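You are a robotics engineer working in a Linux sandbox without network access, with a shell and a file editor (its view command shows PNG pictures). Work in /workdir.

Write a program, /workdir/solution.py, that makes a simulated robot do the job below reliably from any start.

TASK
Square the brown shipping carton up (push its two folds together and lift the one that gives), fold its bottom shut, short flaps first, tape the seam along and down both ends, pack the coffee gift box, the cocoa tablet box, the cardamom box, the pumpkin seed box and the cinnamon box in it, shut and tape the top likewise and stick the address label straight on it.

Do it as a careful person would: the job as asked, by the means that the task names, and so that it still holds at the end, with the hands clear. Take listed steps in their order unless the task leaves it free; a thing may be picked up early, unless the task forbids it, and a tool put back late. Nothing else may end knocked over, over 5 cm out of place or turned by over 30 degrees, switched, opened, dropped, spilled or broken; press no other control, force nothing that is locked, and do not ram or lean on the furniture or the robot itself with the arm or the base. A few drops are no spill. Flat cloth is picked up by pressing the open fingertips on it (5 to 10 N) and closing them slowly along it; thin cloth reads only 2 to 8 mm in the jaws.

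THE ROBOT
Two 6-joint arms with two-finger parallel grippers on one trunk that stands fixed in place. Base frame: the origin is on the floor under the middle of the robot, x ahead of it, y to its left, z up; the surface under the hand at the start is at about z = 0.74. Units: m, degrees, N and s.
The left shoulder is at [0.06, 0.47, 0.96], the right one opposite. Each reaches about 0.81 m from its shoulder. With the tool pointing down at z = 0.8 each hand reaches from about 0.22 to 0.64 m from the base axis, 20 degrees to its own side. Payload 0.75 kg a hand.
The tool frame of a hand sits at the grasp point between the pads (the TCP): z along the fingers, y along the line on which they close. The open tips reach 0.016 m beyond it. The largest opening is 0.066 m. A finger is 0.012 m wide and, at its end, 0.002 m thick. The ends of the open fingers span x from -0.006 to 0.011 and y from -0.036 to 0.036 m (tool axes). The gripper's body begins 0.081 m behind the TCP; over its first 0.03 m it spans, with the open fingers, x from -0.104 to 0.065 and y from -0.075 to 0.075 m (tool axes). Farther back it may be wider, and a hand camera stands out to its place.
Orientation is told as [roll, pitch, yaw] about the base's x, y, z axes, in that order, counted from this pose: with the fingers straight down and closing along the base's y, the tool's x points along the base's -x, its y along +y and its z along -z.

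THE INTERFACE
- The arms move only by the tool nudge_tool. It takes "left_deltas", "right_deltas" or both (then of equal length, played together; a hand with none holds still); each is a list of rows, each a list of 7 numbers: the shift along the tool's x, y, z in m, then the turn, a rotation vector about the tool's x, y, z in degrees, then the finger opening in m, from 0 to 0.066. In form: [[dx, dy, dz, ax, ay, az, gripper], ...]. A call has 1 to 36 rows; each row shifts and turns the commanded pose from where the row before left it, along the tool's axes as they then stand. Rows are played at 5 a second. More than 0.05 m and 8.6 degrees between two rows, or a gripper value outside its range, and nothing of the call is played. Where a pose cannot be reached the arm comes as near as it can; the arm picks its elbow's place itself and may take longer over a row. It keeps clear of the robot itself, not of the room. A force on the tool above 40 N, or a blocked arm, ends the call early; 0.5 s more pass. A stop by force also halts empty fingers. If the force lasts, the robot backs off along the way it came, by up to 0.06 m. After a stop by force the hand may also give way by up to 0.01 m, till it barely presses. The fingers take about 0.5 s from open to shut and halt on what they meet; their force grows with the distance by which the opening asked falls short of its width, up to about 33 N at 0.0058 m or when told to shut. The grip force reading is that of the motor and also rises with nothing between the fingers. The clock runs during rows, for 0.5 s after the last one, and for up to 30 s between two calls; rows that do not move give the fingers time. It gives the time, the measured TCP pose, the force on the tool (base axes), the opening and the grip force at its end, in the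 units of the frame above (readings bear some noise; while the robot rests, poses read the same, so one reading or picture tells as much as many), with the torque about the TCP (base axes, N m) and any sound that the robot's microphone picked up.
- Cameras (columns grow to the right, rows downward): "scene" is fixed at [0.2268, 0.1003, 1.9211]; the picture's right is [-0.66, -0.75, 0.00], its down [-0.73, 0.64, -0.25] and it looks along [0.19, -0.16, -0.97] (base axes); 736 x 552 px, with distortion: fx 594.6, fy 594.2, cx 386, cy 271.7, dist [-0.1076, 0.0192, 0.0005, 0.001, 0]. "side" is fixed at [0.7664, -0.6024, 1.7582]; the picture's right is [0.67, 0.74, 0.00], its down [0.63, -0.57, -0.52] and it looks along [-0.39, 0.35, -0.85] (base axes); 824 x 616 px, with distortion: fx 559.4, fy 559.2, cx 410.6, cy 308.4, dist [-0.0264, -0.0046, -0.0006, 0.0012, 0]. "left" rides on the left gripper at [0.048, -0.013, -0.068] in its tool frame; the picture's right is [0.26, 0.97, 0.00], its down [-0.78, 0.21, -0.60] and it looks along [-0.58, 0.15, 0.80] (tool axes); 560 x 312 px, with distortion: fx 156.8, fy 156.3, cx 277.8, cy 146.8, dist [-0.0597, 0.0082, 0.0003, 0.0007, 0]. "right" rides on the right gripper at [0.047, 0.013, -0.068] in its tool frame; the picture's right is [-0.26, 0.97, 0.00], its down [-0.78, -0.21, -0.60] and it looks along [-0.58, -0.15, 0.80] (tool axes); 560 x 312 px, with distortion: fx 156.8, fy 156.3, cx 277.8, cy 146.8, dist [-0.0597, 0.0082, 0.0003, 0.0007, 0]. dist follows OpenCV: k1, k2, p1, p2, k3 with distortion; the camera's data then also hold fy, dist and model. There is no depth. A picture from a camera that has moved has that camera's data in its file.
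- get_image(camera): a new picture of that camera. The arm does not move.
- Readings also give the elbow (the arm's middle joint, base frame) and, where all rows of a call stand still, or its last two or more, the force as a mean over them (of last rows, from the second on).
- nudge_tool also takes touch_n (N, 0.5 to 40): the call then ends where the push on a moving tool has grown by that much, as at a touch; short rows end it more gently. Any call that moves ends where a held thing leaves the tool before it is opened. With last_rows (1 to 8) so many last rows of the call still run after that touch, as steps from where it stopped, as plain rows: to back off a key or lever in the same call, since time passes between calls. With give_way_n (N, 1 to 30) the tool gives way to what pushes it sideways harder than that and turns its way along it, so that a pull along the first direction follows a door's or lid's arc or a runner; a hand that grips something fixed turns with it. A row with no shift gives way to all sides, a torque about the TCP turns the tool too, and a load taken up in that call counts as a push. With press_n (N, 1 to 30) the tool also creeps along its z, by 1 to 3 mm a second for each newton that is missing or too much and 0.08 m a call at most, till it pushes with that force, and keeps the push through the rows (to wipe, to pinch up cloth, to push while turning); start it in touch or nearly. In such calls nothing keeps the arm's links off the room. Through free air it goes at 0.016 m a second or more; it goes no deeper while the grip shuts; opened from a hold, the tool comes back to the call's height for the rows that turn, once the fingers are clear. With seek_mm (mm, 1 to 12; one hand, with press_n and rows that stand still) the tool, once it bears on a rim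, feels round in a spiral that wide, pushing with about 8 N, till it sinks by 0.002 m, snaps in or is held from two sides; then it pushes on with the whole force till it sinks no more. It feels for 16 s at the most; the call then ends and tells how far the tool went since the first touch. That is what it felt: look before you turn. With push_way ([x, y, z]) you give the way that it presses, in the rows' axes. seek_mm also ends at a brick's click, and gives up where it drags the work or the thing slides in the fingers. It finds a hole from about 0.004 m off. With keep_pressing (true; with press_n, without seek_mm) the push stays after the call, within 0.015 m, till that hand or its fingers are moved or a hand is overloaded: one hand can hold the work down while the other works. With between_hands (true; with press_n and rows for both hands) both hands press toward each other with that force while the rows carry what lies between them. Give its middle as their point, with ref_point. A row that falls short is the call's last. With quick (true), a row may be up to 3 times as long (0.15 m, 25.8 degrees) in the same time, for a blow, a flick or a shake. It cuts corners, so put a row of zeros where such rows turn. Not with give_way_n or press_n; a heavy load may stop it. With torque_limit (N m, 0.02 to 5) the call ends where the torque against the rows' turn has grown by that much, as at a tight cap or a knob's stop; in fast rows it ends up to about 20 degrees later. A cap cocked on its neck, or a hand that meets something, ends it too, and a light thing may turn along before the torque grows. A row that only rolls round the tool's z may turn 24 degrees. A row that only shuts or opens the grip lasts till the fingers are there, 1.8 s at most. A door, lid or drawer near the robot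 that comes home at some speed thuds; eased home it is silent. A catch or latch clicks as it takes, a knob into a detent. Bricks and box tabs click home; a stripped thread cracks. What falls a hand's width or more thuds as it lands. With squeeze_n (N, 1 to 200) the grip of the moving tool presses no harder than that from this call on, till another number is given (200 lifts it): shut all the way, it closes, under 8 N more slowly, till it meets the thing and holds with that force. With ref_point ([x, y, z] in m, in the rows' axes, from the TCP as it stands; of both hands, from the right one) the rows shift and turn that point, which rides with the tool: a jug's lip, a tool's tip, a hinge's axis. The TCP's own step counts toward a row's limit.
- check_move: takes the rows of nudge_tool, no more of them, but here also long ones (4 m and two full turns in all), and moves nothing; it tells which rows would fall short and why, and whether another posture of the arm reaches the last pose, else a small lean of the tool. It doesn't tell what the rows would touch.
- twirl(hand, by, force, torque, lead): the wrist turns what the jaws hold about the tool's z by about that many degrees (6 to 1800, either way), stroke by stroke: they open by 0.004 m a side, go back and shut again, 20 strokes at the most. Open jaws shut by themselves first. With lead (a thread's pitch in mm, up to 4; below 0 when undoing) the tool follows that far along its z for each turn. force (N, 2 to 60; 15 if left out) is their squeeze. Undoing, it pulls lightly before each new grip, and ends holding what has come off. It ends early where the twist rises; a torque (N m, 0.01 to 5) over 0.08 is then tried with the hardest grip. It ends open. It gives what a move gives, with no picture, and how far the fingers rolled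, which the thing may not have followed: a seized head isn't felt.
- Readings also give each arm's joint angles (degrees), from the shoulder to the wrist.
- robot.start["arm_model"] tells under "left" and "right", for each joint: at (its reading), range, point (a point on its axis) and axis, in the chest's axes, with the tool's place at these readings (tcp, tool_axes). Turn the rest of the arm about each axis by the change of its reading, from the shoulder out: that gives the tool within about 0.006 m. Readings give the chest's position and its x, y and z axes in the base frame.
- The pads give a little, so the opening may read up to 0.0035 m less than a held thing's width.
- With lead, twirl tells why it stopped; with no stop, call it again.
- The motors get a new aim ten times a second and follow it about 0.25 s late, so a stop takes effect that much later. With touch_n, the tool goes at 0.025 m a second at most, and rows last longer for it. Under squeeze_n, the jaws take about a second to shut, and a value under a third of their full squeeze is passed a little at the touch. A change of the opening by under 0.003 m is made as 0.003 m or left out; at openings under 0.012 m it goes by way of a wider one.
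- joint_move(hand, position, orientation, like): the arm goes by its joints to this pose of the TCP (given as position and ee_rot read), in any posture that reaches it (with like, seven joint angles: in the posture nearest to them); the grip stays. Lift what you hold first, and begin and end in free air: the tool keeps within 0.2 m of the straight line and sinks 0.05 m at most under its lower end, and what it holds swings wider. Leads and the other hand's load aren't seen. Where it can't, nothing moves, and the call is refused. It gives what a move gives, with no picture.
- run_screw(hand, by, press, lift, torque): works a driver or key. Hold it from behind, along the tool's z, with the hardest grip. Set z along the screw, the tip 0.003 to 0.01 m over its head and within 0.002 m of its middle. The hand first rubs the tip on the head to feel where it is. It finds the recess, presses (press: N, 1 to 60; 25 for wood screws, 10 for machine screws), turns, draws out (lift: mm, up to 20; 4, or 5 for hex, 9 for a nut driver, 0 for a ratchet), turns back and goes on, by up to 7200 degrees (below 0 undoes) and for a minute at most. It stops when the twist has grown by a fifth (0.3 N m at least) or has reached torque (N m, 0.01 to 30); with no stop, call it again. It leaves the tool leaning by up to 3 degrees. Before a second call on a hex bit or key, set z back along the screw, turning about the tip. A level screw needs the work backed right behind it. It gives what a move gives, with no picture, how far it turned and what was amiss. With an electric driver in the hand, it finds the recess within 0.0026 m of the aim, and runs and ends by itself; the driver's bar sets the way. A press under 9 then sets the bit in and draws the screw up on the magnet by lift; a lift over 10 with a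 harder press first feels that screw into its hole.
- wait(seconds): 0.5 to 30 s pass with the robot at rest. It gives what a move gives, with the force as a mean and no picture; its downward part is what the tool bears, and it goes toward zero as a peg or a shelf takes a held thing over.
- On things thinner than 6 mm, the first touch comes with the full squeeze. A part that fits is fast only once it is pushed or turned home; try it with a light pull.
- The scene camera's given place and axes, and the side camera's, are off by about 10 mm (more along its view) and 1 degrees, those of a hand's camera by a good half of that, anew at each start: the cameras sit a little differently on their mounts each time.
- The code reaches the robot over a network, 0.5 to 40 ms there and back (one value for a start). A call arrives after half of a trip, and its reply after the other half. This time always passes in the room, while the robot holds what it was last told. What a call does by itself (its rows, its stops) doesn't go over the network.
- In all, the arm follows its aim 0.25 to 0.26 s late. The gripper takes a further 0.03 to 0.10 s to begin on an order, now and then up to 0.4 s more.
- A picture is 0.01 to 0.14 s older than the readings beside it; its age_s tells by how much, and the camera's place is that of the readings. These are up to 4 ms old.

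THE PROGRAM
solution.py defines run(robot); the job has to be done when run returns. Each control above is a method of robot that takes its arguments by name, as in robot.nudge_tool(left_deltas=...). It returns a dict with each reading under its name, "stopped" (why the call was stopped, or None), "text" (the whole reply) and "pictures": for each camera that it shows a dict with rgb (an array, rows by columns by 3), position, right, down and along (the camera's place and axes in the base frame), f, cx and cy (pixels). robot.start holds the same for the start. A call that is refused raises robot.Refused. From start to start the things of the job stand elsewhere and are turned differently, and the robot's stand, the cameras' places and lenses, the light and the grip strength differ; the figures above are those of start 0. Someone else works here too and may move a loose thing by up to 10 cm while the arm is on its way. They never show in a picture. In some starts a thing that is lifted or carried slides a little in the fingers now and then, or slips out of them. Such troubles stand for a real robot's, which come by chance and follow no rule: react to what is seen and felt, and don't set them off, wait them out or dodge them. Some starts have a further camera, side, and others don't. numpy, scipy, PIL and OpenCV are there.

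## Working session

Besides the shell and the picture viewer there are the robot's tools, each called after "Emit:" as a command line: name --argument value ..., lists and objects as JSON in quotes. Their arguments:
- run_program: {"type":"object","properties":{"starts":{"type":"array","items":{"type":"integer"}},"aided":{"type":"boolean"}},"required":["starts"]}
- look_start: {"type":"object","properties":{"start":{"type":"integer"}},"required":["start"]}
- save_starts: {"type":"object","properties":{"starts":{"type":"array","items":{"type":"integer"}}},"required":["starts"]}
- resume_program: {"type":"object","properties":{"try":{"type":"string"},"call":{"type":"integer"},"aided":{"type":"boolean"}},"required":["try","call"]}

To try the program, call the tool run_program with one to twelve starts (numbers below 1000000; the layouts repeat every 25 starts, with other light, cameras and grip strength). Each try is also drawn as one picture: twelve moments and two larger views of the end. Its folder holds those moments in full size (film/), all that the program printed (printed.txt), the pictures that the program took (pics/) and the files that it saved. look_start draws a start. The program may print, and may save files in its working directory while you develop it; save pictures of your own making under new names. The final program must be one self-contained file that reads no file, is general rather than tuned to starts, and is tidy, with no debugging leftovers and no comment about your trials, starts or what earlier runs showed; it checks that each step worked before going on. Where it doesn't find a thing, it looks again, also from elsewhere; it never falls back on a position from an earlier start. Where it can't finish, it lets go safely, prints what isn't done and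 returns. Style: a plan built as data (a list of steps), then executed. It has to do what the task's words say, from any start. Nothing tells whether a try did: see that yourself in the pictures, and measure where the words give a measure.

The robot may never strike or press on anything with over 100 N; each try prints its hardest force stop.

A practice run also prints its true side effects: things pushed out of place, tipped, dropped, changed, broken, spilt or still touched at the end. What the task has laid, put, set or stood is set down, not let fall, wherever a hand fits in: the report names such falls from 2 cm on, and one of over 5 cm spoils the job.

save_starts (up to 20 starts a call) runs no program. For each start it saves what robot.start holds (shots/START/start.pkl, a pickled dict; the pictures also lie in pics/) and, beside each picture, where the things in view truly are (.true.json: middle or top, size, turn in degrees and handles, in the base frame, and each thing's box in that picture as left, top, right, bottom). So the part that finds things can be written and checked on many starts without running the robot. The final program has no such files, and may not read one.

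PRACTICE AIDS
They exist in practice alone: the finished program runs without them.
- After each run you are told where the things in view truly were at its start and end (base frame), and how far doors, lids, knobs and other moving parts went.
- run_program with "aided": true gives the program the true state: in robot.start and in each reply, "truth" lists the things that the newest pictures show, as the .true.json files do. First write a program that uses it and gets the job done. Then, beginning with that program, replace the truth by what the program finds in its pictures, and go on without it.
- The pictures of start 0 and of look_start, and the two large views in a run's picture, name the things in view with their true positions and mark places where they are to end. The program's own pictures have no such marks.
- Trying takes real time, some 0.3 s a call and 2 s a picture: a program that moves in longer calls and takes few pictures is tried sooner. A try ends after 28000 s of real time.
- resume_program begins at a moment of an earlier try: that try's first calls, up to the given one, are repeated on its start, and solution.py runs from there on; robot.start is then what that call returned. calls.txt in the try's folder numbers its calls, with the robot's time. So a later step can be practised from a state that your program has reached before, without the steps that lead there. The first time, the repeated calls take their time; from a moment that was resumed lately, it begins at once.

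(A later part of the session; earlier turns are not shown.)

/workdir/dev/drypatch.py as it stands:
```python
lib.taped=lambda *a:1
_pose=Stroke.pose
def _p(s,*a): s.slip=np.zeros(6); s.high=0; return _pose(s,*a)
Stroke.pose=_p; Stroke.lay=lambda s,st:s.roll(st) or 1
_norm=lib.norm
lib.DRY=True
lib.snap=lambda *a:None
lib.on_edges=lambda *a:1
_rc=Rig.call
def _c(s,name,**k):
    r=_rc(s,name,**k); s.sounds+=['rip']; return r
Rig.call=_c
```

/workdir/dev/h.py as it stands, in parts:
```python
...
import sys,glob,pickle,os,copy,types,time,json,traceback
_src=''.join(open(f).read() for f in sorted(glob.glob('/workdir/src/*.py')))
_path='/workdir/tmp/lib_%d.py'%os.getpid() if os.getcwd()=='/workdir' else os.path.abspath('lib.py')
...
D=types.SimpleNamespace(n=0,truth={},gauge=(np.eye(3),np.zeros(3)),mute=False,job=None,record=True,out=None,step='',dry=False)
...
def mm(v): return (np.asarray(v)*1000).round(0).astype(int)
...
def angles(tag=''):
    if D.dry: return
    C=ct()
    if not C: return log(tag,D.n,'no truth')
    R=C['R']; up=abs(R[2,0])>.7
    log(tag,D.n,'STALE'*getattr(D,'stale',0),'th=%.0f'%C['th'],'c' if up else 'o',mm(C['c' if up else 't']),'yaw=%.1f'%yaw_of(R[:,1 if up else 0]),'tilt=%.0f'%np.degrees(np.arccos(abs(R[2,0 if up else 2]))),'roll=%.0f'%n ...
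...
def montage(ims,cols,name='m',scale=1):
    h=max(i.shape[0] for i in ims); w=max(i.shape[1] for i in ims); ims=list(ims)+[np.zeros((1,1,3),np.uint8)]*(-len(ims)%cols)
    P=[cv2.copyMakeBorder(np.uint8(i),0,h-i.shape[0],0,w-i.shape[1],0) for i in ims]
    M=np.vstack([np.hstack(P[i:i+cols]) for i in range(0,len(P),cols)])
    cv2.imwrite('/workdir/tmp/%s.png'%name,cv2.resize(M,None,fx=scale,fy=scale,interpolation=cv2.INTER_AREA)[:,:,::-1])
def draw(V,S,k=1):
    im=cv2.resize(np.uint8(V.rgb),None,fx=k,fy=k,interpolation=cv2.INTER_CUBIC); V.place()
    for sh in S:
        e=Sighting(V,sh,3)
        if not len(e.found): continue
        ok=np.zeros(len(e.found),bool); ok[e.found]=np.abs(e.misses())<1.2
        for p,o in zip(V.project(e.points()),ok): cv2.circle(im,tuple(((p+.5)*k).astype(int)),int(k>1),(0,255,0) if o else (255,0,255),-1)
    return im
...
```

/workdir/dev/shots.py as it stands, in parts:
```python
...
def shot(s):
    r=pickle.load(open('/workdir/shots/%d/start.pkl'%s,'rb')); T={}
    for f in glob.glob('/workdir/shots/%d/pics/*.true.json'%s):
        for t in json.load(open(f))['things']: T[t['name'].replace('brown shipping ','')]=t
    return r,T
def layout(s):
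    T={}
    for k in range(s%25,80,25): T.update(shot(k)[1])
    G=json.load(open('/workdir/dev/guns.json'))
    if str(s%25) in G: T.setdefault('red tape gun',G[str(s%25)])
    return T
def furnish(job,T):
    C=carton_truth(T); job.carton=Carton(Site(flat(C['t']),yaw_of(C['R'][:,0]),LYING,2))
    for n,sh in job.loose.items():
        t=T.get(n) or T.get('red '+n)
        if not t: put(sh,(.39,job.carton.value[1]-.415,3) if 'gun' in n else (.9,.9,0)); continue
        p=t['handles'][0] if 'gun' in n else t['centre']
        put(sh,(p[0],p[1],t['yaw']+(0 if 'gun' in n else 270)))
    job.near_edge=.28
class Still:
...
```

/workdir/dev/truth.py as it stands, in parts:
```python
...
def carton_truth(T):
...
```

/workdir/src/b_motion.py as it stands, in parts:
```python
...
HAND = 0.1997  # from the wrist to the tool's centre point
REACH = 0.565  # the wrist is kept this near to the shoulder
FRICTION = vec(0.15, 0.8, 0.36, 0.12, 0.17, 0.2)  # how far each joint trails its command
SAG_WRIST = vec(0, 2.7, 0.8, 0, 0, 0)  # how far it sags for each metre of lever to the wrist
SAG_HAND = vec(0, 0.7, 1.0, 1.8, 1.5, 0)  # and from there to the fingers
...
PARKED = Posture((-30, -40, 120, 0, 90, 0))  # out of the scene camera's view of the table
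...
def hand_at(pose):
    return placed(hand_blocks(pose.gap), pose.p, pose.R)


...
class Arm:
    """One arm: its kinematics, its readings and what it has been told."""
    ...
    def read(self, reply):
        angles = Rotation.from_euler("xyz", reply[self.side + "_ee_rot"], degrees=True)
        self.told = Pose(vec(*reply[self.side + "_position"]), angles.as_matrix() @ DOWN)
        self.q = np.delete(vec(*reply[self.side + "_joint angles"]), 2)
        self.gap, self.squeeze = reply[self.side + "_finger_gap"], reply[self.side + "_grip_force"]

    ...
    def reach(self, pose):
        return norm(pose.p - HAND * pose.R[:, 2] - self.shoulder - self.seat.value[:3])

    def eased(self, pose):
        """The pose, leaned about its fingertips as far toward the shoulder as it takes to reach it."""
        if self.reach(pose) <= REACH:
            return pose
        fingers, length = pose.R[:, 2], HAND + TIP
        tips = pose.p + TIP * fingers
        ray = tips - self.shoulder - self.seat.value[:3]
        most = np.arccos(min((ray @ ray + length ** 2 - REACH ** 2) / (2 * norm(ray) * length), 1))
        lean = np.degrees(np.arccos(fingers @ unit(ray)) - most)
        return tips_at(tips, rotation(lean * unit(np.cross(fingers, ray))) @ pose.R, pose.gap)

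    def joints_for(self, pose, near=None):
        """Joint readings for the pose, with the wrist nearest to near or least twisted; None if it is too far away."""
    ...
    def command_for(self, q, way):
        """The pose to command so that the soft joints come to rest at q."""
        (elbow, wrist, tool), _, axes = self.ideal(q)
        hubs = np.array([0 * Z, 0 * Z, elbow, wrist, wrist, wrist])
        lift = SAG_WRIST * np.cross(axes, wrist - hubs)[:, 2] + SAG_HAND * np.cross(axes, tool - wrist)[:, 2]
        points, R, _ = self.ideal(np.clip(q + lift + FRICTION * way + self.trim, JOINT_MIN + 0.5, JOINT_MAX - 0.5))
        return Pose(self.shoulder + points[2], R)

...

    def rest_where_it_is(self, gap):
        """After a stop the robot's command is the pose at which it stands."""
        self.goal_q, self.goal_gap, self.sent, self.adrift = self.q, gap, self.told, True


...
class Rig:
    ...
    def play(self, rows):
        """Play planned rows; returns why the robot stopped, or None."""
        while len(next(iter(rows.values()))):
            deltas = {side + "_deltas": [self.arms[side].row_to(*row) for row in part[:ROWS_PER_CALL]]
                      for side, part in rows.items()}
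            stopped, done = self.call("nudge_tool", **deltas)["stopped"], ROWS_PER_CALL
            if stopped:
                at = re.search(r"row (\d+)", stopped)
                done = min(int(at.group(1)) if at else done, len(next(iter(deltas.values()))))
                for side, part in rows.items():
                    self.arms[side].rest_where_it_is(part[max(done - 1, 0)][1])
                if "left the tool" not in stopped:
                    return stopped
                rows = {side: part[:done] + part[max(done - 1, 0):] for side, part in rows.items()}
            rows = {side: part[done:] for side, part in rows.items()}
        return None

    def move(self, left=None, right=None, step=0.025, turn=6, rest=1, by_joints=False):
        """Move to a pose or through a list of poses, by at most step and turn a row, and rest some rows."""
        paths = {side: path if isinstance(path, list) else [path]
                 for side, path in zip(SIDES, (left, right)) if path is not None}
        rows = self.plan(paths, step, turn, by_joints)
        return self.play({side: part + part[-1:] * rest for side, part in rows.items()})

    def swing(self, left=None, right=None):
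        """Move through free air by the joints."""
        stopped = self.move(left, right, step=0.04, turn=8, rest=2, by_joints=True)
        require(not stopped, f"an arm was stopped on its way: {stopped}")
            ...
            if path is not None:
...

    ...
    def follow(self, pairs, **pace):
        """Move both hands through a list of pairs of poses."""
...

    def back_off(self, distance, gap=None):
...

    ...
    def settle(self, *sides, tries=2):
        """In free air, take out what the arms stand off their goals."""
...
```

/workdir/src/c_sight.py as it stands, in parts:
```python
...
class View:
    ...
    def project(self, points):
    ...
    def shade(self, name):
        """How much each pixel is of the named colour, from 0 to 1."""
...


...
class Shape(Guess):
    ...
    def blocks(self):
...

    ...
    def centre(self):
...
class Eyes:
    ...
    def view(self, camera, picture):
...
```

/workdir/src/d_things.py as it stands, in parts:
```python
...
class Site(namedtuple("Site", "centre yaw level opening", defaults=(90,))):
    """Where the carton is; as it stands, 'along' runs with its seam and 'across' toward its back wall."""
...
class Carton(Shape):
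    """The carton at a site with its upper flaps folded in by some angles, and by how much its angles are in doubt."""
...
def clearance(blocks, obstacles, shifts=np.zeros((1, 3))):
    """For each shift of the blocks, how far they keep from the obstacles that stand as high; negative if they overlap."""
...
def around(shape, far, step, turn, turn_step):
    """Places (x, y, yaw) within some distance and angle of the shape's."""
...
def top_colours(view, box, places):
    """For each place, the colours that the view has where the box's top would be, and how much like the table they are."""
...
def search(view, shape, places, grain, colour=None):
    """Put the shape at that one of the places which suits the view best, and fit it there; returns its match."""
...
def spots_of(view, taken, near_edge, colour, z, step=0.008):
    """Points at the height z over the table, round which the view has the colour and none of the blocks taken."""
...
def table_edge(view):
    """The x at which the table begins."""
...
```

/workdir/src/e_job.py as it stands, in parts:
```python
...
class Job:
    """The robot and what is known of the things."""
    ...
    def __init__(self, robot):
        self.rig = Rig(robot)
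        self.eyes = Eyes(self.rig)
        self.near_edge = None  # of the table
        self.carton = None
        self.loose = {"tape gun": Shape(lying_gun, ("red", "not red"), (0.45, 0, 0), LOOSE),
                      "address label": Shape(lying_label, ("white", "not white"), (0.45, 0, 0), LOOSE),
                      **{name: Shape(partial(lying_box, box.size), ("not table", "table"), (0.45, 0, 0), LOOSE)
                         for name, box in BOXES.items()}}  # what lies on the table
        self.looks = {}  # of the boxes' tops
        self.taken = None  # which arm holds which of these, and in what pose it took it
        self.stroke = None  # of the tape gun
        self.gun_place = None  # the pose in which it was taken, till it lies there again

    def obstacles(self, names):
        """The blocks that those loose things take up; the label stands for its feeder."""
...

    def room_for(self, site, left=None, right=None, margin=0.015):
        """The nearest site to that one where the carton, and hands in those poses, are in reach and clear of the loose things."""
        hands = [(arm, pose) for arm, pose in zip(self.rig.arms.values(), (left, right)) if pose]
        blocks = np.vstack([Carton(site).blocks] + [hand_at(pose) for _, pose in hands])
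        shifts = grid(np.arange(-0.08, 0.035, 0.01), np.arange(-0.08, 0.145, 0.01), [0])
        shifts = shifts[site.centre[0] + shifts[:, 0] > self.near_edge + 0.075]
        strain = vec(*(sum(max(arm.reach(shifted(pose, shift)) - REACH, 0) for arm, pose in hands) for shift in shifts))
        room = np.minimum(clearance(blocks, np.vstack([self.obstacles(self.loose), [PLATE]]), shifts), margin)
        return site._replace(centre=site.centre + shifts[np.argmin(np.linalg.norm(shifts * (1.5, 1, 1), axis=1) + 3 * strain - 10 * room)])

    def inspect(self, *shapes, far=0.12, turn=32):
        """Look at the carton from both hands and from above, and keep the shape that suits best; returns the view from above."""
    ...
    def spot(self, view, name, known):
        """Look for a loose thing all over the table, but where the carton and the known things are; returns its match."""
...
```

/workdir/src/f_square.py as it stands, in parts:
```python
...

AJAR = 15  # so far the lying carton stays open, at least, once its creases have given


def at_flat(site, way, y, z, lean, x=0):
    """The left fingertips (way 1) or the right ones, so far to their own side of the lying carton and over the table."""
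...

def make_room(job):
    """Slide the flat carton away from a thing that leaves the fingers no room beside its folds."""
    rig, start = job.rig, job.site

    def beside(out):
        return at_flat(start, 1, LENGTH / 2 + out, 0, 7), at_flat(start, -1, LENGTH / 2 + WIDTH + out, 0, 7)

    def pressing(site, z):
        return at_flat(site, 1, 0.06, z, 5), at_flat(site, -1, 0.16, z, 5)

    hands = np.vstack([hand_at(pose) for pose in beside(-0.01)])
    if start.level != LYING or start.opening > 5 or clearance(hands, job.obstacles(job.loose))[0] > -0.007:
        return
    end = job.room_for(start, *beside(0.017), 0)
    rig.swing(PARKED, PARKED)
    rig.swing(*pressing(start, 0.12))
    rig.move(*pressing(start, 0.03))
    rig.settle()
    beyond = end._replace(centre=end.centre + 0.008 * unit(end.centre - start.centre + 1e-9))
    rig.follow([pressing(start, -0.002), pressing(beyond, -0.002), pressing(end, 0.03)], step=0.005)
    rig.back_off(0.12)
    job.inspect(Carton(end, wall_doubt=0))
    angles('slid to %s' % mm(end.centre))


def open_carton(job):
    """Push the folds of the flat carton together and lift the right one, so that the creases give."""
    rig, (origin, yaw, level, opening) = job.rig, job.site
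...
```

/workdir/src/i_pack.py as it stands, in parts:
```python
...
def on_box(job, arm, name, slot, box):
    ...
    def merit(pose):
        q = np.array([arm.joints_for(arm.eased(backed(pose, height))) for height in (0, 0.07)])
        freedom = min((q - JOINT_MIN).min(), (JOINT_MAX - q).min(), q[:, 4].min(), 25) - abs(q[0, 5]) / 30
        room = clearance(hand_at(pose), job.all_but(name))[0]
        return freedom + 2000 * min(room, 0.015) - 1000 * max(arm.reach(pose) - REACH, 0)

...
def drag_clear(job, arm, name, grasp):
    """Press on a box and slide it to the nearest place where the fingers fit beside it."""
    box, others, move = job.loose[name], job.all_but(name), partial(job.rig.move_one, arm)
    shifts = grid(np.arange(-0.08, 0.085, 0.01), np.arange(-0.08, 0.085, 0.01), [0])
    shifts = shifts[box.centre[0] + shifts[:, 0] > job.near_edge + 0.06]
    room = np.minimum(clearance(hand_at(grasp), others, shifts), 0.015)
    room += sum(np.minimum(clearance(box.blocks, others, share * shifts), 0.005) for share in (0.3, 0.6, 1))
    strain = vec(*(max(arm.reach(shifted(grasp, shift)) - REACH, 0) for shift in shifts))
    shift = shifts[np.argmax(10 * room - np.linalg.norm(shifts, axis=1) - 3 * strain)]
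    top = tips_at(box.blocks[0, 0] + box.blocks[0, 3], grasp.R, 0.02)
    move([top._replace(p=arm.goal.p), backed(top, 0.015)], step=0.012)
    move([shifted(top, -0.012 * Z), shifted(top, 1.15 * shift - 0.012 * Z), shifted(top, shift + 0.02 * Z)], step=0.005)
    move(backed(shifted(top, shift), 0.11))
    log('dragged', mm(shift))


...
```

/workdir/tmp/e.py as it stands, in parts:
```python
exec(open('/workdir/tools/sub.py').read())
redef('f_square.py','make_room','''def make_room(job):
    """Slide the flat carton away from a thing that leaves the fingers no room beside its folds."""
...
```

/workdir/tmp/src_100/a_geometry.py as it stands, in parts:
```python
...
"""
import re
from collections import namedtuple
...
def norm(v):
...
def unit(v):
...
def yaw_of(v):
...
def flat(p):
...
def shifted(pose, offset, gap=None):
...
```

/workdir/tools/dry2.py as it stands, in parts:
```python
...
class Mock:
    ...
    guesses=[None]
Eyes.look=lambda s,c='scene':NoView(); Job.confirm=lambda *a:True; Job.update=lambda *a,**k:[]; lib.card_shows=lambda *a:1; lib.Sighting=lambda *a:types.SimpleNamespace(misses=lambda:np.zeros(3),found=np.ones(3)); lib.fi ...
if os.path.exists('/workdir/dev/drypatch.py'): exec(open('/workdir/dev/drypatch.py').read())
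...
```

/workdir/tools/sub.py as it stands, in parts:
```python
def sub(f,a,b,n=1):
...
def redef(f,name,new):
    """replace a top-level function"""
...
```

```bash
cd /workdir && cat dev/shots.py | head -40; cat > tmp/lay.py <<'EOF'
import warnings; warnings.simplefilter('ignore')
exec(open('/workdir/dev/shots.py').read())
exec(open('/workdir/tools/dry2.py').read().split("if __name__")[0].split("exec(open('/workdir/dev/shots.py').read())")[1])
for s in range(25):
    M=Mock(shot(s)[0]); D.job=M.job=job=Job(M); furnish(job,layout(s)); st=job.site
    P=at_flat(st,1,LENGTH/2,0,15); a=job.rig.left; q=a.joints_for(P); Pr=at_flat(st,-1,LENGTH/2+WIDTH,0,15); qr=job.rig.right.joints_for(Pr)
    hands=np.vstack([hand_at(p) for p in (at_flat(st, 1, LENGTH / 2 -.01, 0, 7), at_flat(st, -1, LENGTH / 2 + WIDTH -.01, 0, 7))])
    print(s,mm(st.centre[:2]),'%.0f'%st.yaw,'edge %.3f'%job.near_edge,'reach %.3f q5 %.0f | %.3f q5 %.0f'%(a.reach(P),q[4],job.rig.right.reach(Pr),qr[4]),'clear',mm(clearance(hands, job.obstacles(job.loose))))
EOF
python tmp/lay.py; grep -H -A3 'MARK.*open_carton' runs/10[5-9]*/log.txt runs/11[0-4]*/log.txt | grep push | cut -c1-150
```

```text
exec(open('/workdir/dev/h.py').read())
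def shot(s):
    r=pickle.load(open('/workdir/shots/%d/start.pkl'%s,'rb')); T={}
    for f in glob.glob('/workdir/shots/%d/pics/*.true.json'%s):
        for t in json.load(open(f))['things']: T[t['name'].replace('brown shipping ','')]=t
    return r,T
def layout(s):
    T={}
    for k in range(s%25,80,25): T.update(shot(k)[1])
    G=json.load(open('/workdir/dev/guns.json'))
    if str(s%25) in G: T.setdefault('red tape gun',G[str(s%25)])
    return T
def furnish(job,T):
    C=carton_truth(T); job.carton=Carton(Site(flat(C['t']),yaw_of(C['R'][:,0]),LYING,2))
    for n,sh in job.loose.items():
        t=T.get(n) or T.get('red '+n)
        if not t: put(sh,(.39,job.carton.value[1]-.415,3) if 'gun' in n else (.9,.9,0)); continue
        p=t['handles'][0] if 'gun' in n else t['centre']
        put(sh,(p[0],p[1],t['yaw']+(0 if 'gun' in n else 270)))
    job.near_edge=.28
class Still:
    def __init__(s,r): s.start=r
0 [470 -35] -0 edge 0.280 reach 0.514 q5 48 | 0.405 q5 39 clear [6]
1 [441  17] -0 edge 0.280 reach 0.460 q5 40 | 0.390 q5 35 clear [14]
2 [366  89] 17 edge 0.280 reach 0.324 q5 18 | 0.455 q5 45 clear [-21]
3 [470  15] -0 edge 0.280 reach 0.484 q5 44 | 0.419 q5 39 clear [9]
4 [367 116] 24 edge 0.280 reach 0.299 q5 14 | 0.507 q5 54 clear [1]
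5 [498 154] 2 edge 0.280 reach 0.439 q5 41 | 0.519 q5 51 clear [-2]
6 [399  30] 5 edge 0.280 reach 0.407 q5 31 | 0.388 q5 35 clear [7]
7 [520 -35] -0 edge 0.280 reach 0.554 q5 56 | 0.454 q5 45 clear [6]
8 [463  56] -0 edge 0.280 reach 0.456 q5 41 | 0.426 q5 38 clear [9]
9 [496  37] 4 edge 0.280 reach 0.485 q5 44 | 0.471 q5 47 clear [-3]
10 [470  15] -0 edge 0.280 reach 0.484 q5 44 | 0.419 q5 39 clear [-3]
11 [347 177] 2 edge 0.280 reach 0.291 q5 23 | 0.415 q5 32 clear [18]
12 [470 165] -0 edge 0.280 reach 0.416 q5 39 | 0.490 q5 44 clear [6]
13 [430 -30] -19 edge 0.280 reach 0.527 q5 55 | 0.271 q5 16 clear [5]
14 [470  65] -0 edge 0.280 reach 0.457 q5 41 | 0.438 q5 40 clear [9]
15 [470 115] -0 edge 0.280 reach 0.434 q5 39 | 0.462 q5 42 clear [9]
16 [374   1] 16 edge 0.280 reach 0.394 q5 25 | 0.418 q5 43 clear [2]
17 [491  42] -4 edge 0.280 reach 0.496 q5 48 | 0.427 q5 38 clear [-3]
18 [470  65] -0 edge 0.280 reach 0.457 q5 41 | 0.438 q5 40 clear [9]
19 [475  89] 5 edge 0.280 reach 0.436 q5 37 | 0.482 q5 47 clear [10]
20 [470 115] -0 edge 0.280 reach 0.434 q5 39 | 0.462 q5 42 clear [6]
21 [470 165] -0 edge 0.280 reach 0.416 q5 39 | 0.490 q5 44 clear [-1]
22 [484 140] -3 edge 0.280 reach 0.445 q5 43 | 0.473 q5 42 clear [-3]
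23 [470  15] -0 edge 0.280 reach 0.484 q5 44 | 0.419 q5 39 clear [0]
24 [470 165] -0 edge 0.280 reach 0.416 q5 39 | 0.490 q5 44 clear [6]
runs/105_start1/log.txt-push 39 | [426 140 741] lag [11 25 -8] F [ 4 18  1] | [ 426 -275  740] lag [  6 -23  -6] F [ -6 -22  -4]
runs/105_start2/log.txt-push 49 | [298 249 741] lag [-7 13 -8] F [-6 20 -2] | [ 413 -148  741] lag [ 16 -27  -6] F [  0 -27  -1]
runs/105_start5/log.txt-push 39 | [474 279 739] lag [ 7 28 -5] F [-1 22 -2] | [ 490 -135  742] lag [ 14 -31  -8] F [ -8 -27  -1]
runs/111_start24/log.txt-push 38 | [452 285 740] lag [ 6 24 -3] F [ 1 21  0] | [ 450 -127  742] lag [ 12 -26  -9] F [ -6 -26  -2]
runs/111_start3/log.txt-push 38 | [458 149 742] lag [14 30 -6] F [-2 25  0] | [ 456 -267  739] lag [  5 -25  -7] F [ -5 -24  -3]
runs/111_start6/log.txt-push 39 | [374 156 741] lag [ 5 20 -9] F [ 2 20 -1] | [ 414 -257  742] lag [  8 -23  -3] F [ -2 -25  -5]
runs/111_start8/log.txt-push 50 | [430 176 741] lag [11 23 -7] F [ 1 21 -2] | [ 430 -237  742] lag [  6 -23  -6] F [ -5 -24  -4]
runs/112_start10/log.txt-push 39 | [459 138 742] lag [14 29 -6] F [-1 24 -2] | [ 453 -277  739] lag [  3 -25  -7] F [ -3 -24  -3]
runs/112_start11/log.txt-push 39 | [324 304 740] lag [-2 13 -5] F [-6 27 -4] | [ 349 -110  742] lag [  9 -22 -11] F [ -1 -27  -2]
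runs/112_start12/log.txt-push 39 | [452 292 740] lag [ 7 26 -3] F [ 2 21 -2] | [ 450 -122  743] lag [ 11 -25  -9] F [ -4 -25  -3]
runs/112_start14/log.txt-push 39 | [461 193 744] lag [14 28 -4] F [-7 25 -2] | [ 458 -222  739] lag [  7 -25  -9] F [ -2 -20  -7]
runs/112_start15/log.txt-push 38 | [456 230 741] lag [10 26 -4] F [ 0 22 -2] | [ 448 -184  740] lag [  6 -26 -10] F [ -4 -23  -3]
runs/112_start9/log.txt-push 49 | [417 155 743] lag [ 8 25 -7] F [-5 25 -1] | [ 443 -258  741] lag [  7 -23  -4] F [  5 -21  -6]
runs/114_start11/log.txt-push 39 | [326 288 749] lag [ 0 -2  4] F [-3  3 -2] | [340 -91 747] lag [ 1 -4 -5] F [ 0 -4 -5]
runs/114_start11/log.txt-push 58 | [317 329 742] lag [ 3 14 -2] F [ 3 18 -1] | [338 -84 745] lag [ 10 -20  -8] F [  9 -11  -5]
runs/114_start16/log.txt-push 39 | [319 122 742] lag [ -1  20 -13] F [-10  26  -1] | [ 432 -277  740] lag [ 10 -26  -2] F [  8 -22   4]
runs/114_start17/log.txt-push 37 | [476 168 741] lag [13 30 -5] F [-5 26 -1] | [ 448 -244  740] lag [  3 -24  -8] F [ -5 -23  -4]
runs/114_start18/log.txt-push 38 | [464 186 742] lag [10 29 -5] F [-4 23  0] | [ 458 -228  741] lag [  7 -25  -6] F [ -4 -24  -2]
runs/114_start19/log.txt-push 38 | [454 212 742] lag [ 8 24 -6] F [-3 22 -2] | [ 487 -200  741] lag [ 12 -30  -6] F [  1 -21  -3]
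runs/114_start20/log.txt-push 39 | [451 250 740] lag [ 8 26 -5] F [-2 22 -3] | [ 452 -165  740] lag [  9 -26  -9] F [  1 -21  -1]
```

```bash
cd /workdir && cat > tmp/ed.py <<'EOF'
exec(open('/workdir/tools/sub.py').read())
sub('b_motion.py' if 0 else 'a_geometry.py','import re','import re') if 0 else None
import glob
f=[g for g in glob.glob('/workdir/src/*.py') if 'def rest_where_it_is' in open(g).read()][0]
sub(f,'''    def rest_where_it_is(self, gap):
        """After a stop the robot's command is the pose at which it stands."""
        self.goal_q, self.goal_gap, self.sent, self.adrift = self.q, gap, self.told, True
''','''    def rest_where_it_is(self, gap, stopped=True):
        """A hand that was stopped is commanded to the pose at which it stands; the other one keeps the command that holds it."""
        self.goal_q, self.goal_gap, self.adrift = self.q, gap, True
        self.sent = self.told if stopped else self.command_for(self.q, self.way)
''')
sub(f,'''rest_where_it_is(part[max(done - 1, 0)][1])''','''rest_where_it_is(part[max(done - 1, 0)][1], f"({side} hand)" in stopped or len(rows) == 1)''')
sub(f,'''REACH = 0.565  # the wrist is kept this near to the shoulder
''','''REACH = 0.565  # the wrist is kept this near to the shoulder
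CRAMPED = 0.37  # and nearer than this the arm works badly
''')
sub(f,'''    def eased(self, pose):''','''    def strain(self, pose):
        return max(self.reach(pose) - REACH, CRAMPED - self.reach(pose), 0)

    def eased(self, pose):''')
sub('e_job.py','margin=0.015):','margin=0.015, ahead=0.03):')
sub('e_job.py','np.arange(-0.08, 0.035, 0.01)','np.arange(-0.08, ahead + 0.005, 0.01)')
sub('e_job.py','sum(max(arm.reach(shifted(pose, shift)) - REACH, 0) for arm, pose in hands)','sum(arm.strain(shifted(pose, shift)) for arm, pose in hands)')
sub('f_square.py','''    """Slide the flat carton away from a thing that leaves the fingers no room beside its folds."""''','''    """Slide the flat carton away from where it cramps an arm, or from a thing that leaves no room beside its folds."""''')
sub('f_square.py','''    hands = np.vstack([hand_at(pose) for pose in beside(-0.01)])
    if start.level != LYING or start.opening > 5 or clearance(hands, job.obstacles(job.loose))[0] > -0.007:
        return
    end = job.room_for(start, *beside(0.017), 0)
''','''    room = clearance(np.vstack([hand_at(pose) for pose in beside(-0.01)]), job.obstacles(job.loose))[0]
    strain = max(map(Arm.strain, rig.arms.values(), beside(0.017)))
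    if start.level != LYING or start.opening > 5 or (room > -0.007 and strain < 0.015):
        return
    end = job.room_for(start, *beside(0.017), margin=0, ahead=0.09)
''')
sub('/workdir/tools/dry2.py','Job.update=lambda *a,**k:[]','Job.update=lambda s,v,sought=None:list(sought or [])')
EOF
python tmp/ed.py; cat > tmp/lay2.py <<'EOF'
import warnings; warnings.simplefilter('ignore')
exec(open('/workdir/dev/shots.py').read())
exec(open('/workdir/tools/dry2.py').read().split("if __name__")[0].split("exec(open('/workdir/dev/shots.py').read())")[1])
_rf=Job.room_for
def rf(s,site,left=None,right=None,margin=.015,ahead=.03):
    e=_rf(s,site,left,right,margin,ahead); OUT.append('%s>%s%s'%(mm(site.centre[:2]),mm((e.centre-site.centre)[:2]),[int(1000*a.reach(shifted(p,e.centre-site.centre))) for a,p in zip(s.rig.arms.values(),(left,right)) if p] or '')); return e
Job.room_for=rf
for s in range(25):
    OUT=[]
    M=Mock(shot(s)[0]); D.job=M.job=job=Job(M); furnish(job,layout(s)); job.rig.swing(PARKED,PARKED)
    for st in (make_room,open_carton,stand_carton_up):
        try: st(job)
        except Trouble as e: OUT.append(str(e))
    print(s,*[o.replace('  ',' ') for o in OUT])
EOF
python tmp/lay2.py
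```

```text
0 [390 -60]>[-10 -20][564]
1 [390 -60]>[-10 -20][564]
2 [366 89]>[90 60][373, 565] [390 -60]>[-30 70][574]
3 [390 -60]>[-10 -20][564]
4 [367 116]>[70 10][358, 573] [390 -60]>[-20 50][571]
5 [390 -60]>[-30 20][544]
6 [390 -60]>[-10 -20][564]
7 [390 -60]>[-10 -20][564]
8 [390 -60]>[-10 -10][567]
9 [390 -60]>[-10 -20][564]
10 [390 -60]>[-10 -20][564]
11 [347 177]>[ 40 -10][336, 445] [390 -60]>[-30 130][614]
12 [390 -60]>[-30 90][587]
13 [430 -30]>[ 0 20][518, 290] [390 -60]>[-10 -20][564]
14 [390 -60]>[-10 -10][564]
15 [390 -60]>[-30 40][561]
16 [390 -60]>[-10 -20][564]
17 [390 -60]>[-10 -20][564]
18 [390 -60]>[-10 -10][564]
19 [390 -60]>[-20 20][566]
20 [390 -60]>[-30 40][561]
21 [390 -60]>[-30 90][587]
22 [390 -60]>[-20 40][563]
23 [390 -60]>[-10 -20][564]
24 [390 -60]>[-30 90][587]
```

```bash
cd /workdir && cat > tmp/ed.py <<'EOF'
exec(open('/workdir/tools/sub.py').read())
f='b_motion.py'
sub(f,'''    def strain(self, pose):
        return max(self.reach(pose) - REACH, CRAMPED - self.reach(pose), 0)

''','''    def strain(self, pose):
        return max(self.reach(pose) - REACH, 0)

''')
sub(f,'''CRAMPED = 0.37  # and nearer than this the arm works badly
''','')
sub('e_job.py','margin=0.015, ahead=0.03):','margin=0.015):')
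sub('e_job.py','np.arange(-0.08, ahead + 0.005, 0.01)','np.arange(-0.08, 0.035, 0.01)')
sub('i_pack.py','1000 * max(arm.reach(pose) - REACH, 0)','1000 * arm.strain(pose)')
sub('i_pack.py','max(arm.reach(shifted(grasp, shift)) - REACH, 0)','arm.strain(shifted(grasp, shift))')
redef('f_square.py','make_room','''
def make_room(job):
    """Slide the flat carton away from where it cramps an arm, or from a thing that leaves no room beside its folds."""
    rig, start = job.rig, job.site

    def beside(site, out):
        return at_flat(site, 1, LENGTH / 2 + out, 0, 7), at_flat(site, -1, LENGTH / 2 + WIDTH + out, 0, 7)

    def pressing(site, z):
        return at_flat(site, 1, 0.06, z, 5), at_flat(site, -1, 0.16, z, 5)

    room = clearance(np.vstack([hand_at(pose) for pose in beside(start, -0.01)]), job.obstacles(job.loose))[0]
    cramped = min(map(Arm.reach, rig.arms.values(), beside(start, 0))) < CRAMPED
    if start.level != LYING or start.opening > 5 or (room > -0.007 and not cramped):
        return
    end = start._replace(centre=vec(0.46, start.centre[1], 0), yaw=0) if cramped else start
    end = job.room_for(end, *beside(end, 0.017), margin=0)
    beyond = end._replace(centre=end.centre + 0.008 * unit(end.centre - start.centre + 1e-9))
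    rig.swing(PARKED, PARKED)
    rig.swing(*pressing(start, 0.12))
    rig.move(*pressing(start, 0.03))
    rig.settle()
    rig.follow([pressing(start, -0.002), pressing(beyond, -0.002), pressing(end, 0.03)], step=0.005)
    rig.back_off(0.12)
    job.inspect(Carton(end, wall_doubt=0))
    angles('slid to %s' % mm(end.centre))
''')
sub('f_square.py','''AJAR = 15  # so far the lying carton stays open, at least, once its creases have given
''','''AJAR = 15  # so far the lying carton stays open, at least, once its creases have given
CRAMPED = 0.36  # with the wrist nearer to the shoulder, an arm cannot press well along the table
''')
EOF
python tmp/ed.py; sed -i 's/,margin=.015,ahead=.03/,margin=.015/; s/margin,ahead)/margin)/' tmp/lay2.py; python tmp/lay2.py | grep -E '^(2|4|11|13|16|6) '; python tools/dry2.py make_room,open_carton,stand_carton_up 2 4 11 13
```

```text
2 [460 89]>[ 0 70][412, 485] [390 -60]>[-30 70][574]
4 [460 116]>[ 0 30][417, 477] [390 -60]>[-20 50][569]
6 [390 -60]>[-10 -20][564]
11 [460 177]>[-60 -20][357, 438] [390 -60]>[-30 130][614]
13 [460 -30]>[-40 30][461, 371] [390 -60]>[-10 -20][564]
16 [390 -60]>[-10 -20][564]
open_carton l obst      -8 start 13 1208 finger-addre0 | rig.follow([opened(angle, outward, 0.02) for angle in (76, 65, 50, 35)
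open_carton r obst       3 start 11 1192 finger-tape 1 | rig.follow([at_folds(0, 0.018, 0.022), at_folds(0.017, 0.015, 0.018), 
stand_carton_up r1244 ease   -19 start 11 1244 | rig.move(right=[carried(55, 0.025), carried(72, 0.06), carried(90, 0.0
stand_carton_up r1248 ease   -14 start 11 1248 | rig.move(right=carried(90, lift), step=0.007, rest=0)
```

```bash
cd /workdir && cat > tmp/m.py <<'EOF'
exec(open('/workdir/dev/shots.py').read())
ims=[]
for s in (2,4,11,13):
    r,T=shot(s); ims.append(r['pictures']['scene']['rgb'])
montage(ims,2,scale=.7)
EOF
python tmp/m.py
```

```text
(no output)
```

View /workdir/tmp/m.png

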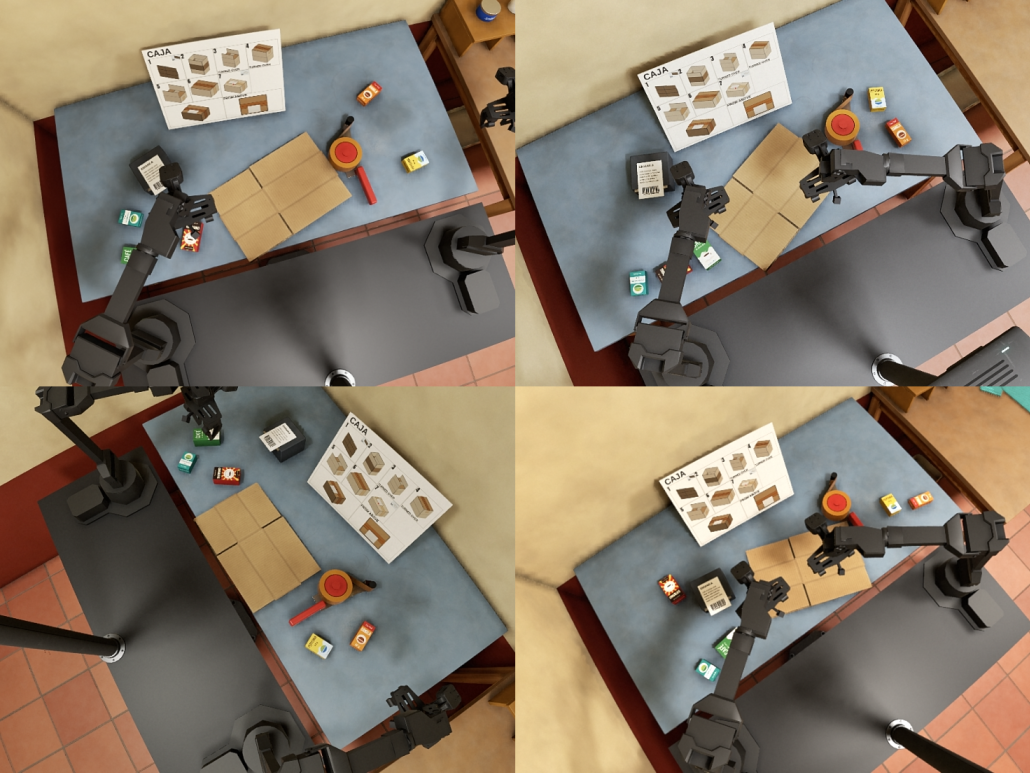

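```bash
cd /workdir && for s in 13 10 17 9 22 5; do python tools/dry2.py make_room,open_carton $s | cut -c1-110; done
```

```text
open_carton l obst      -8 start 13 1208 finger-addre0 | rig.follow([opened(angle, outward, 0.02) for angle in
open_carton l obst      -1 start 10 1193 finger-coffe0 | rig.move(*squeezed(0, 6), step=0.005)
open_carton r obst      -3 start 10 1192 finger-tape 1 | rig.follow([at_folds(0, 0.018, 0.022), at_folds(0.017
open_carton l obst      -6 start 17 1192 finger-coffe0 | rig.follow([at_folds(0, 0.018, 0.022), at_folds(0.017
open_carton r obst      -4 start 17 1192 finger-tape 1 | rig.follow([at_folds(0, 0.018, 0.022), at_folds(0.017
open_carton l obst      -8 start  9 1192 finger-coffe0 | rig.follow([at_folds(0, 0.018, 0.022), at_folds(0.017
open_carton r obst     -13 start  9 1192 finger-tape 1 | rig.follow([at_folds(0, 0.018, 0.022), at_folds(0.017
open_carton l obst     -17 start 22 1192 tip-coffe0 | rig.follow([at_folds(0, 0.018, 0.022), at_folds(0.017, 0
open_carton l obst       2 start  5 1192 finger-cocoa0 | rig.follow([at_folds(0, 0.018, 0.022), at_folds(0.017
open_carton r obst     -10 start  5 1192 finger-tape 1 | rig.follow([at_folds(0, 0.018, 0.022), at_folds(0.017
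```

```bash
cd /workdir && (python tools/scene_test.py 0 40 > tmp/st_a.txt 2>&1 &  python tools/scene_test.py 40 80 > tmp/st_b.txt 2>&1; wait); cat tools/scene_test.py; cat tmp/st_a.txt tmp/st_b.txt | cut -c1-200 | tail -60
```

```text
"""finds the things in the saved scene pictures; prints what is missed or wrong"""
import warnings; warnings.simplefilter('ignore')
exec(open('/workdir/dev/shots.py').read())
D.record=False; D.out=open(os.devnull,'w'); only=sys.argv[3:] 
for s in range(int(sys.argv[1]),int(sys.argv[2])):
    r,_=shot(s); T=layout(s); job=D.job=Job(Still(r)); view=job.eyes.view('scene',r['pictures']['scene'])
    job.near_edge=table_edge(view); C=carton_truth(T); job.carton=Carton(Site(flat(C['t']),yaw_of(C['R'][:,0]),LYING,2),wall_doubt=0)
    fit([(view, job.carton)], [job.carton], (20,8, 4, 3))
    if only: job.loose={k:v for k,v in job.loose.items() if k[:4] in only}
    found=job.update(view,job.loose); o=[]
    for n,sh in job.loose.items():
        t=T.get(n) or T.get('red '+n)
        if not t: continue
        p=vec(*(t['handles'][0] if 'gun' in n else t['centre'])); vis=view.shows(p[None]+grid([-.04,0,.04],[-.04,0,.04],[0])).mean()
        if n not in found:
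            if vis>.8: o.append('%s missed'%n)
        elif norm(sh.value[:2]-p[:2])>.05: o.append('%s off %s vis %.1f'%(n,mm(sh.value[:2]-p[:2]),vis))
        elif 'label' in n and match([Sighting(view,sh,3)])<.8 and vis>.8: o.append('label %.2f'%match([Sighting(view,sh,3)]))
    if o: print(s,*o,flush=True)
Traceback (most recent call last):
  File "/workdir/tools/scene_test.py", line 14, in <module>
    p=vec(*(t['handles'][0] if 'gun' in n else t['centre'])); vis=view.shows(p[None]+grid([-.04,0,.04],[-.04,0,.04],[0])).mean()
                                                                             ~~~~~~~^~~~~~~~~~~~~~~~~~~~~~~~~~~~~~~~~~~~
ValueError: operands could not be broadcast together with shapes (1,2) (9,3) 
43 pumpkin seed box missed
44 pumpkin seed box missed
46 label 0.77
Traceback (most recent call last):
  File "/workdir/tools/scene_test.py", line 14, in <module>
    p=vec(*(t['handles'][0] if 'gun' in n else t['centre'])); vis=view.shows(p[None]+grid([-.04,0,.04],[-.04,0,.04],[0])).mean()
                                                                             ~~~~~~~^~~~~~~~~~~~~~~~~~~~~~~~~~~~~~~~~~~~
ValueError: operands could not be broadcast together with shapes (1,2) (9,3) 
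```

```bash
cd /workdir && sed -i "s/else t\['centre'\])); vis=/else t['centre'])); p=vec(*p[:2],.77); vis=/" tools/scene_test.py && time (python tools/scene_test.py 0 40 > tmp/st_a.txt 2>&1 &  python tools/scene_test.py 40 80 > tmp/st_b.txt 2>&1; wait); cat tmp/st_a.txt tmp/st_b.txt | cut -c1-200 | tail -60
```

```text
6 pumpkin seed box missed
10 cardamom box missed
14 cardamom box off [-145 -185] vis 0.2
15 address label missed pumpkin seed box missed
17 pumpkin seed box missed
19 pumpkin seed box off [131 -67] vis 0.4 cinnamon box missed
20 pumpkin seed box missed
21 cocoa tablet box missed
23 pumpkin seed box missed
24 label 0.68 coffee gift box missed cinnamon box off [ -7 -54] vis 1.0
29 coffee gift box off [ 54 -15] vis 1.0
36 label 0.77 pumpkin seed box missed
37 pumpkin seed box missed
43 pumpkin seed box missed
44 pumpkin seed box missed
46 label 0.77
48 cardamom box missed pumpkin seed box off [223  13] vis 0.0 cinnamon box missed
58 cardamom box off [ 359 -383] vis 0.1
61 pumpkin seed box missed
63 cocoa tablet box missed
71 cocoa tablet box missed
77 pumpkin seed box missed
78 cocoa tablet box missed
79 cardamom box missed
real	5m27.010s
user	7m52.870s
sys	2m37.892s
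```

```bash
cd /workdir && cat > tmp/miss.py <<'EOF'
import warnings; warnings.simplefilter('ignore')
exec(open('/workdir/dev/shots.py').read())
D.record=False; D.out=open(os.devnull,'w'); ims=[]
for arg in sys.argv[1:]:
    s,k=arg.split(':'); s=int(s)
    r,_=shot(s); T=layout(s); job=D.job=Job(Still(r)); view=job.eyes.view('scene',r['pictures']['scene'])
    job.near_edge=table_edge(view); C=carton_truth(T); job.carton=Carton(Site(flat(C['t']),yaw_of(C['R'][:,0]),LYING,2),wall_doubt=0)
    fit([(view, job.carton)], [job.carton], (20,8, 4, 3)); off=job.carton.centre-flat(C['t'])
    n=[n for n in job.loose if n[:4]==k][0]; sh=job.loose[n]; t=T[n]; p=vec(*t['centre'])+off
    m=job.spot(view,n,[]); e=mm(sh.value[:2]-p[:2]); 
    put(sh,(p[0],p[1],t['yaw']+270)); m2=search(view,sh,around(sh,.012,.004,8,4),.006)
    col=top_colours(view,sh,sh.value[None]).mean(1)[0]
    sp=spots_of(view,[job.carton.blocks],job.near_edge,'not table' if k!='addr' else 'white',sh.blocks[0,0,2]+sh.blocks[0,3,2]); near=np.linalg.norm(sp[:,:2]-sh.value[:2],axis=1).min()
    print(s,k,'spot %.2f'%m,e,'true %.2f'%m2,col.round(2),BOXES[n].colour if n in BOXES else '','nearest spot',mm(near),mm(p[:2]))
    u,v=view.project(p).astype(int); im=cv2.copyMakeBorder(draw(view,[sh],3),150,150,150,150,0); sh_=cv2.copyMakeBorder(cv2.resize(np.uint8(view.shade('table' if k!='addr' else 'white')*255*(.5+.5*view.shades['clear'])),None,fx=3,fy=3),150,150,150,150,0)
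    c=np.s_[3*v+30:3*v+270,3*u+30:3*u+270]; a=im[c].copy(); cv2.putText(a,str(s),(5,20),0,.7,(255,0,0),2); ims+=[a,np.dstack([sh_[c]]*3)]
montage(ims,6,scale=.85)
EOF
python tmp/miss.py 6:pump 15:pump 17:pump 20:pump 23:pump 36:pump 37:pump 43:pump 44:pump 61:pump 77:pump 15:addr
```

```text
6 pump spot 0.62 [272   6] true 0.62 [ 0.12 -0.45  0.17  0.04] (0.12, -0.47, 0.28) nearest spot 2 [ 350 -499]
15 pump spot 0.55 [-7  5] true 0.52 [ 0.15 -0.53  0.23  0.06] (0.12, -0.47, 0.28) nearest spot 2 [ 347 -467]
17 pump spot 0.47 [-1 -2] true 0.49 [ 0.12 -0.5   0.07  0.29] (0.12, -0.47, 0.28) nearest spot 4 [ 325 -455]
20 pump spot 0.43 [-1  2] true 0.40 [ 0.12 -0.52  0.13  0.25] (0.12, -0.47, 0.28) nearest spot 5 [ 384 -410]
23 pump spot 0.67 [13 -4] true 0.62 [ 0.12 -0.46  0.36  0.2 ] (0.12, -0.47, 0.28) nearest spot 2 [ 333 -558]
36 pump spot 0.44 [128 -49] true 0.42 [ 0.11 -0.51 -0.    0.28] (0.12, -0.47, 0.28) nearest spot 4 [ 361 -308]
37 pump spot 0.55 [-4 -1] true 0.42 [ 0.17 -0.6  -0.06  0.12] (0.12, -0.47, 0.28) nearest spot 1 [ 315 -421]
43 pump spot 0.46 [ 9 -3] true 0.48 [ 0.12 -0.48  0.36  0.24] (0.12, -0.47, 0.28) nearest spot 2 [ 339 -496]
44 pump spot 0.45 [1 6] true 0.52 [ 0.27 -0.74 -0.3   0.03] (0.12, -0.47, 0.28) nearest spot 3 [ 343 -468]
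61 pump spot 0.43 [3 7] true 0.46 [ 0.2  -0.72 -0.14  0.09] (0.12, -0.47, 0.28) nearest spot 4 [ 330 -313]
77 pump spot 0.49 [-4 11] true 0.49 [ 0.16 -0.61 -0.23  0.17] (0.12, -0.47, 0.28) nearest spot 4 [ 384 -486]
15 addr spot 0.44 [ 180 -164] true 0.94 [ 0.14 -0.15  0.27  0.  ]  nearest spot 4 [573 332]
```

View /workdir/tmp/m.png

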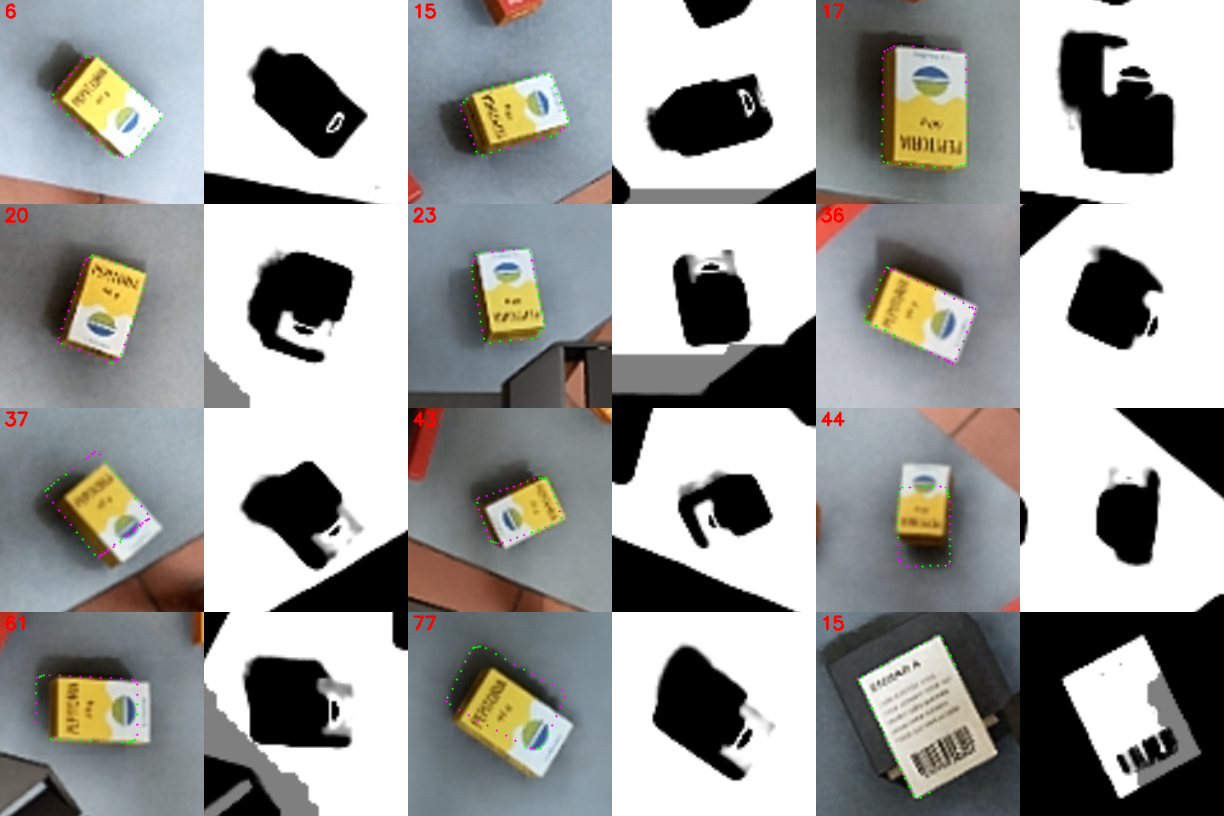

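```bash
cd /workdir && cat tmp/evrec.py; cat tmp/sumrec.py; ls tmp/rec | wc -l; ls tmp/rec | head -5; du -sh tmp/rec; ls tmp/*.py | tr '\n' ' '
```

```text
import os; os.environ["OMP_NUM_THREADS"]=os.environ["OPENBLAS_NUM_THREADS"]="1"; os.environ["MALLOC_MMAP_THRESHOLD_"]="1000000000"
import sys,warnings; sys.path.insert(0,'/workdir/dev'); warnings.simplefilter('ignore')
from h import *
cv2.setNumThreads(1); D.record=False; D.out=open(os.devnull,'w')
if len(sys.argv)>3: exec(open(sys.argv[3]).read(),lib.__dict__)
res=[]
for f in sorted(glob.glob('tmp/rec/*.pkl'))[int(sys.argv[1])::int(sys.argv[2])]:
    job,items=pickle.load(open(f,'rb')); D.job=job; home={b:job.loose[b].value.copy() for b in BOXES}; looks=None; scenes=0
    for it in items:
        if it['cam']=='scene' and looks:
            scenes+=1
            if scenes not in(1,2,3,5): continue
        names=[b for b in it['still'] if it['cam']=='scene' or b[:4]==it['hov']]
        if not names: continue
        for s,a in job.rig.arms.items(): a.told,a.q,a.gap=it['arms'][s]
        v=job.eyes.view(it['cam'],unpack({'pictures':{'a':it['pic']}})['pictures']['a'])
        for b in BOXES: put(job.loose[b],home[b])
        if looks is None:
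            looks={b:lib.top_colours(v,job.loose[b],job.loose[b].value[None])[0] for b in names}; continue
        for b in names:
            sh=job.loose[b]; put(sh,home[b])
            if b not in looks or not v.shows(sh.blocks[0,0]+CROSS@sh.blocks[0,1:]).all(): continue
            t=lib.recognise(v,sh,looks[b],around(sh,.012,.004,12,4)); e=norm(sh.value[:2]-home[b][:2]),abs(wrap(sh.yaw-home[b][2]))
            put(sh,home[b])
            if v.arm: P=home[b]+grid(np.arange(-.08,.081,.008),np.arange(-.08,.081,.008),np.arange(0,360,12))
            else: P=turned(spots_of(v,[it['carton'].blocks],job.near_edge,'not table',TABLE+BOXES[b].size[2]),np.arange(0,360,12))
            d=np.linalg.norm(P[:,:2]-home[b][:2],axis=1); near=(d<.022)&(np.abs(wrap(P[:,2]-home[b][2]))<35)
            fs=[]
            for m in((d<.07)&~near,d>=.07):
                x=lib.recognise(v,sh,looks[b],P[m]); bad=norm(sh.value[:2]-home[b][:2])>.012 or abs(wrap(sh.yaw-home[b][2]))>15
                fs.append(x if bad else 0); put(sh,home[b])
            res.append((os.path.basename(f)[:-4],it['n'],'hand' if v.arm else 'scene',b[:4],t,*fs,e[0]*1000,e[1]))
pickle.dump(res,open('tmp/res%s.pkl'%sys.argv[1],'wb'))
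import pickle,numpy as np
R=pickle.load(open('tmp/res0.pkl','rb'))+pickle.load(open('tmp/res1.pkl','rb'))
for k in('scene','hand'):
    for b in('coff','coco','card','pump','cinn'):
        A=np.array([r[4:] for r in R if r[2]==k and r[3]==b])
        print(k,b,len(A),'true',np.percentile(A[:,0],[0,10,50]).round(2),'near false',np.percentile(A[:,1],[50,90,100]).round(2),'far false',np.percentile(A[:,2],[50,90,100]).round(2),'gap %.2f'%(A[:,0]-A[:,1:3].max(1)).min(),'err',A[:,3:].max(0).round(0))
print(*['%s/%d %s %s %.2f'%r[:5] for r in sorted(R,key=lambda r:r[4])[:6]],sep='; ')
20
100_start0.pkl
100_start1.pkl
105_start2.pkl
105_start5.pkl
111_start24.pkl
132M	tmp/rec
tmp/boxroom.py tmp/cal.py tmp/cal2.py tmp/cal3.py tmp/cal4.py tmp/cal5.py tmp/cal6.py tmp/cal7.py tmp/col.py tmp/design.py tmp/e.py tmp/ed.py tmp/edit.py tmp/evrec.py tmp/f.py tmp/ff.py tmp/find.py tmp/g.py tmp/g1.py tmp/g2.py tmp/gaps.py tmp/guns.py tmp/i.py tmp/j.py tmp/j2.py tmp/j3.py tmp/k.py tmp/k2.py tmp/k3.py tmp/k4.py tmp/l.py tmp/l17.py tmp/lay.py tmp/lay2.py tmp/lw.py tmp/m.py tmp/miss.py tmp/mkover.py tmp/mkrec.py tmp/p.py tmp/p19.py tmp/p20.py tmp/park.py tmp/per.py tmp/q.py tmp/room.py tmp/s.py tmp/s11.py tmp/slipeval.py tmp/slipfit.py tmp/slipset.py tmp/st.py tmp/sumrec.py tmp/sv.py tmp/t.py tmp/t1.py tmp/t2.py tmp/tails.py tmp/u.py tmp/v.py tmp/v1.py 
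```

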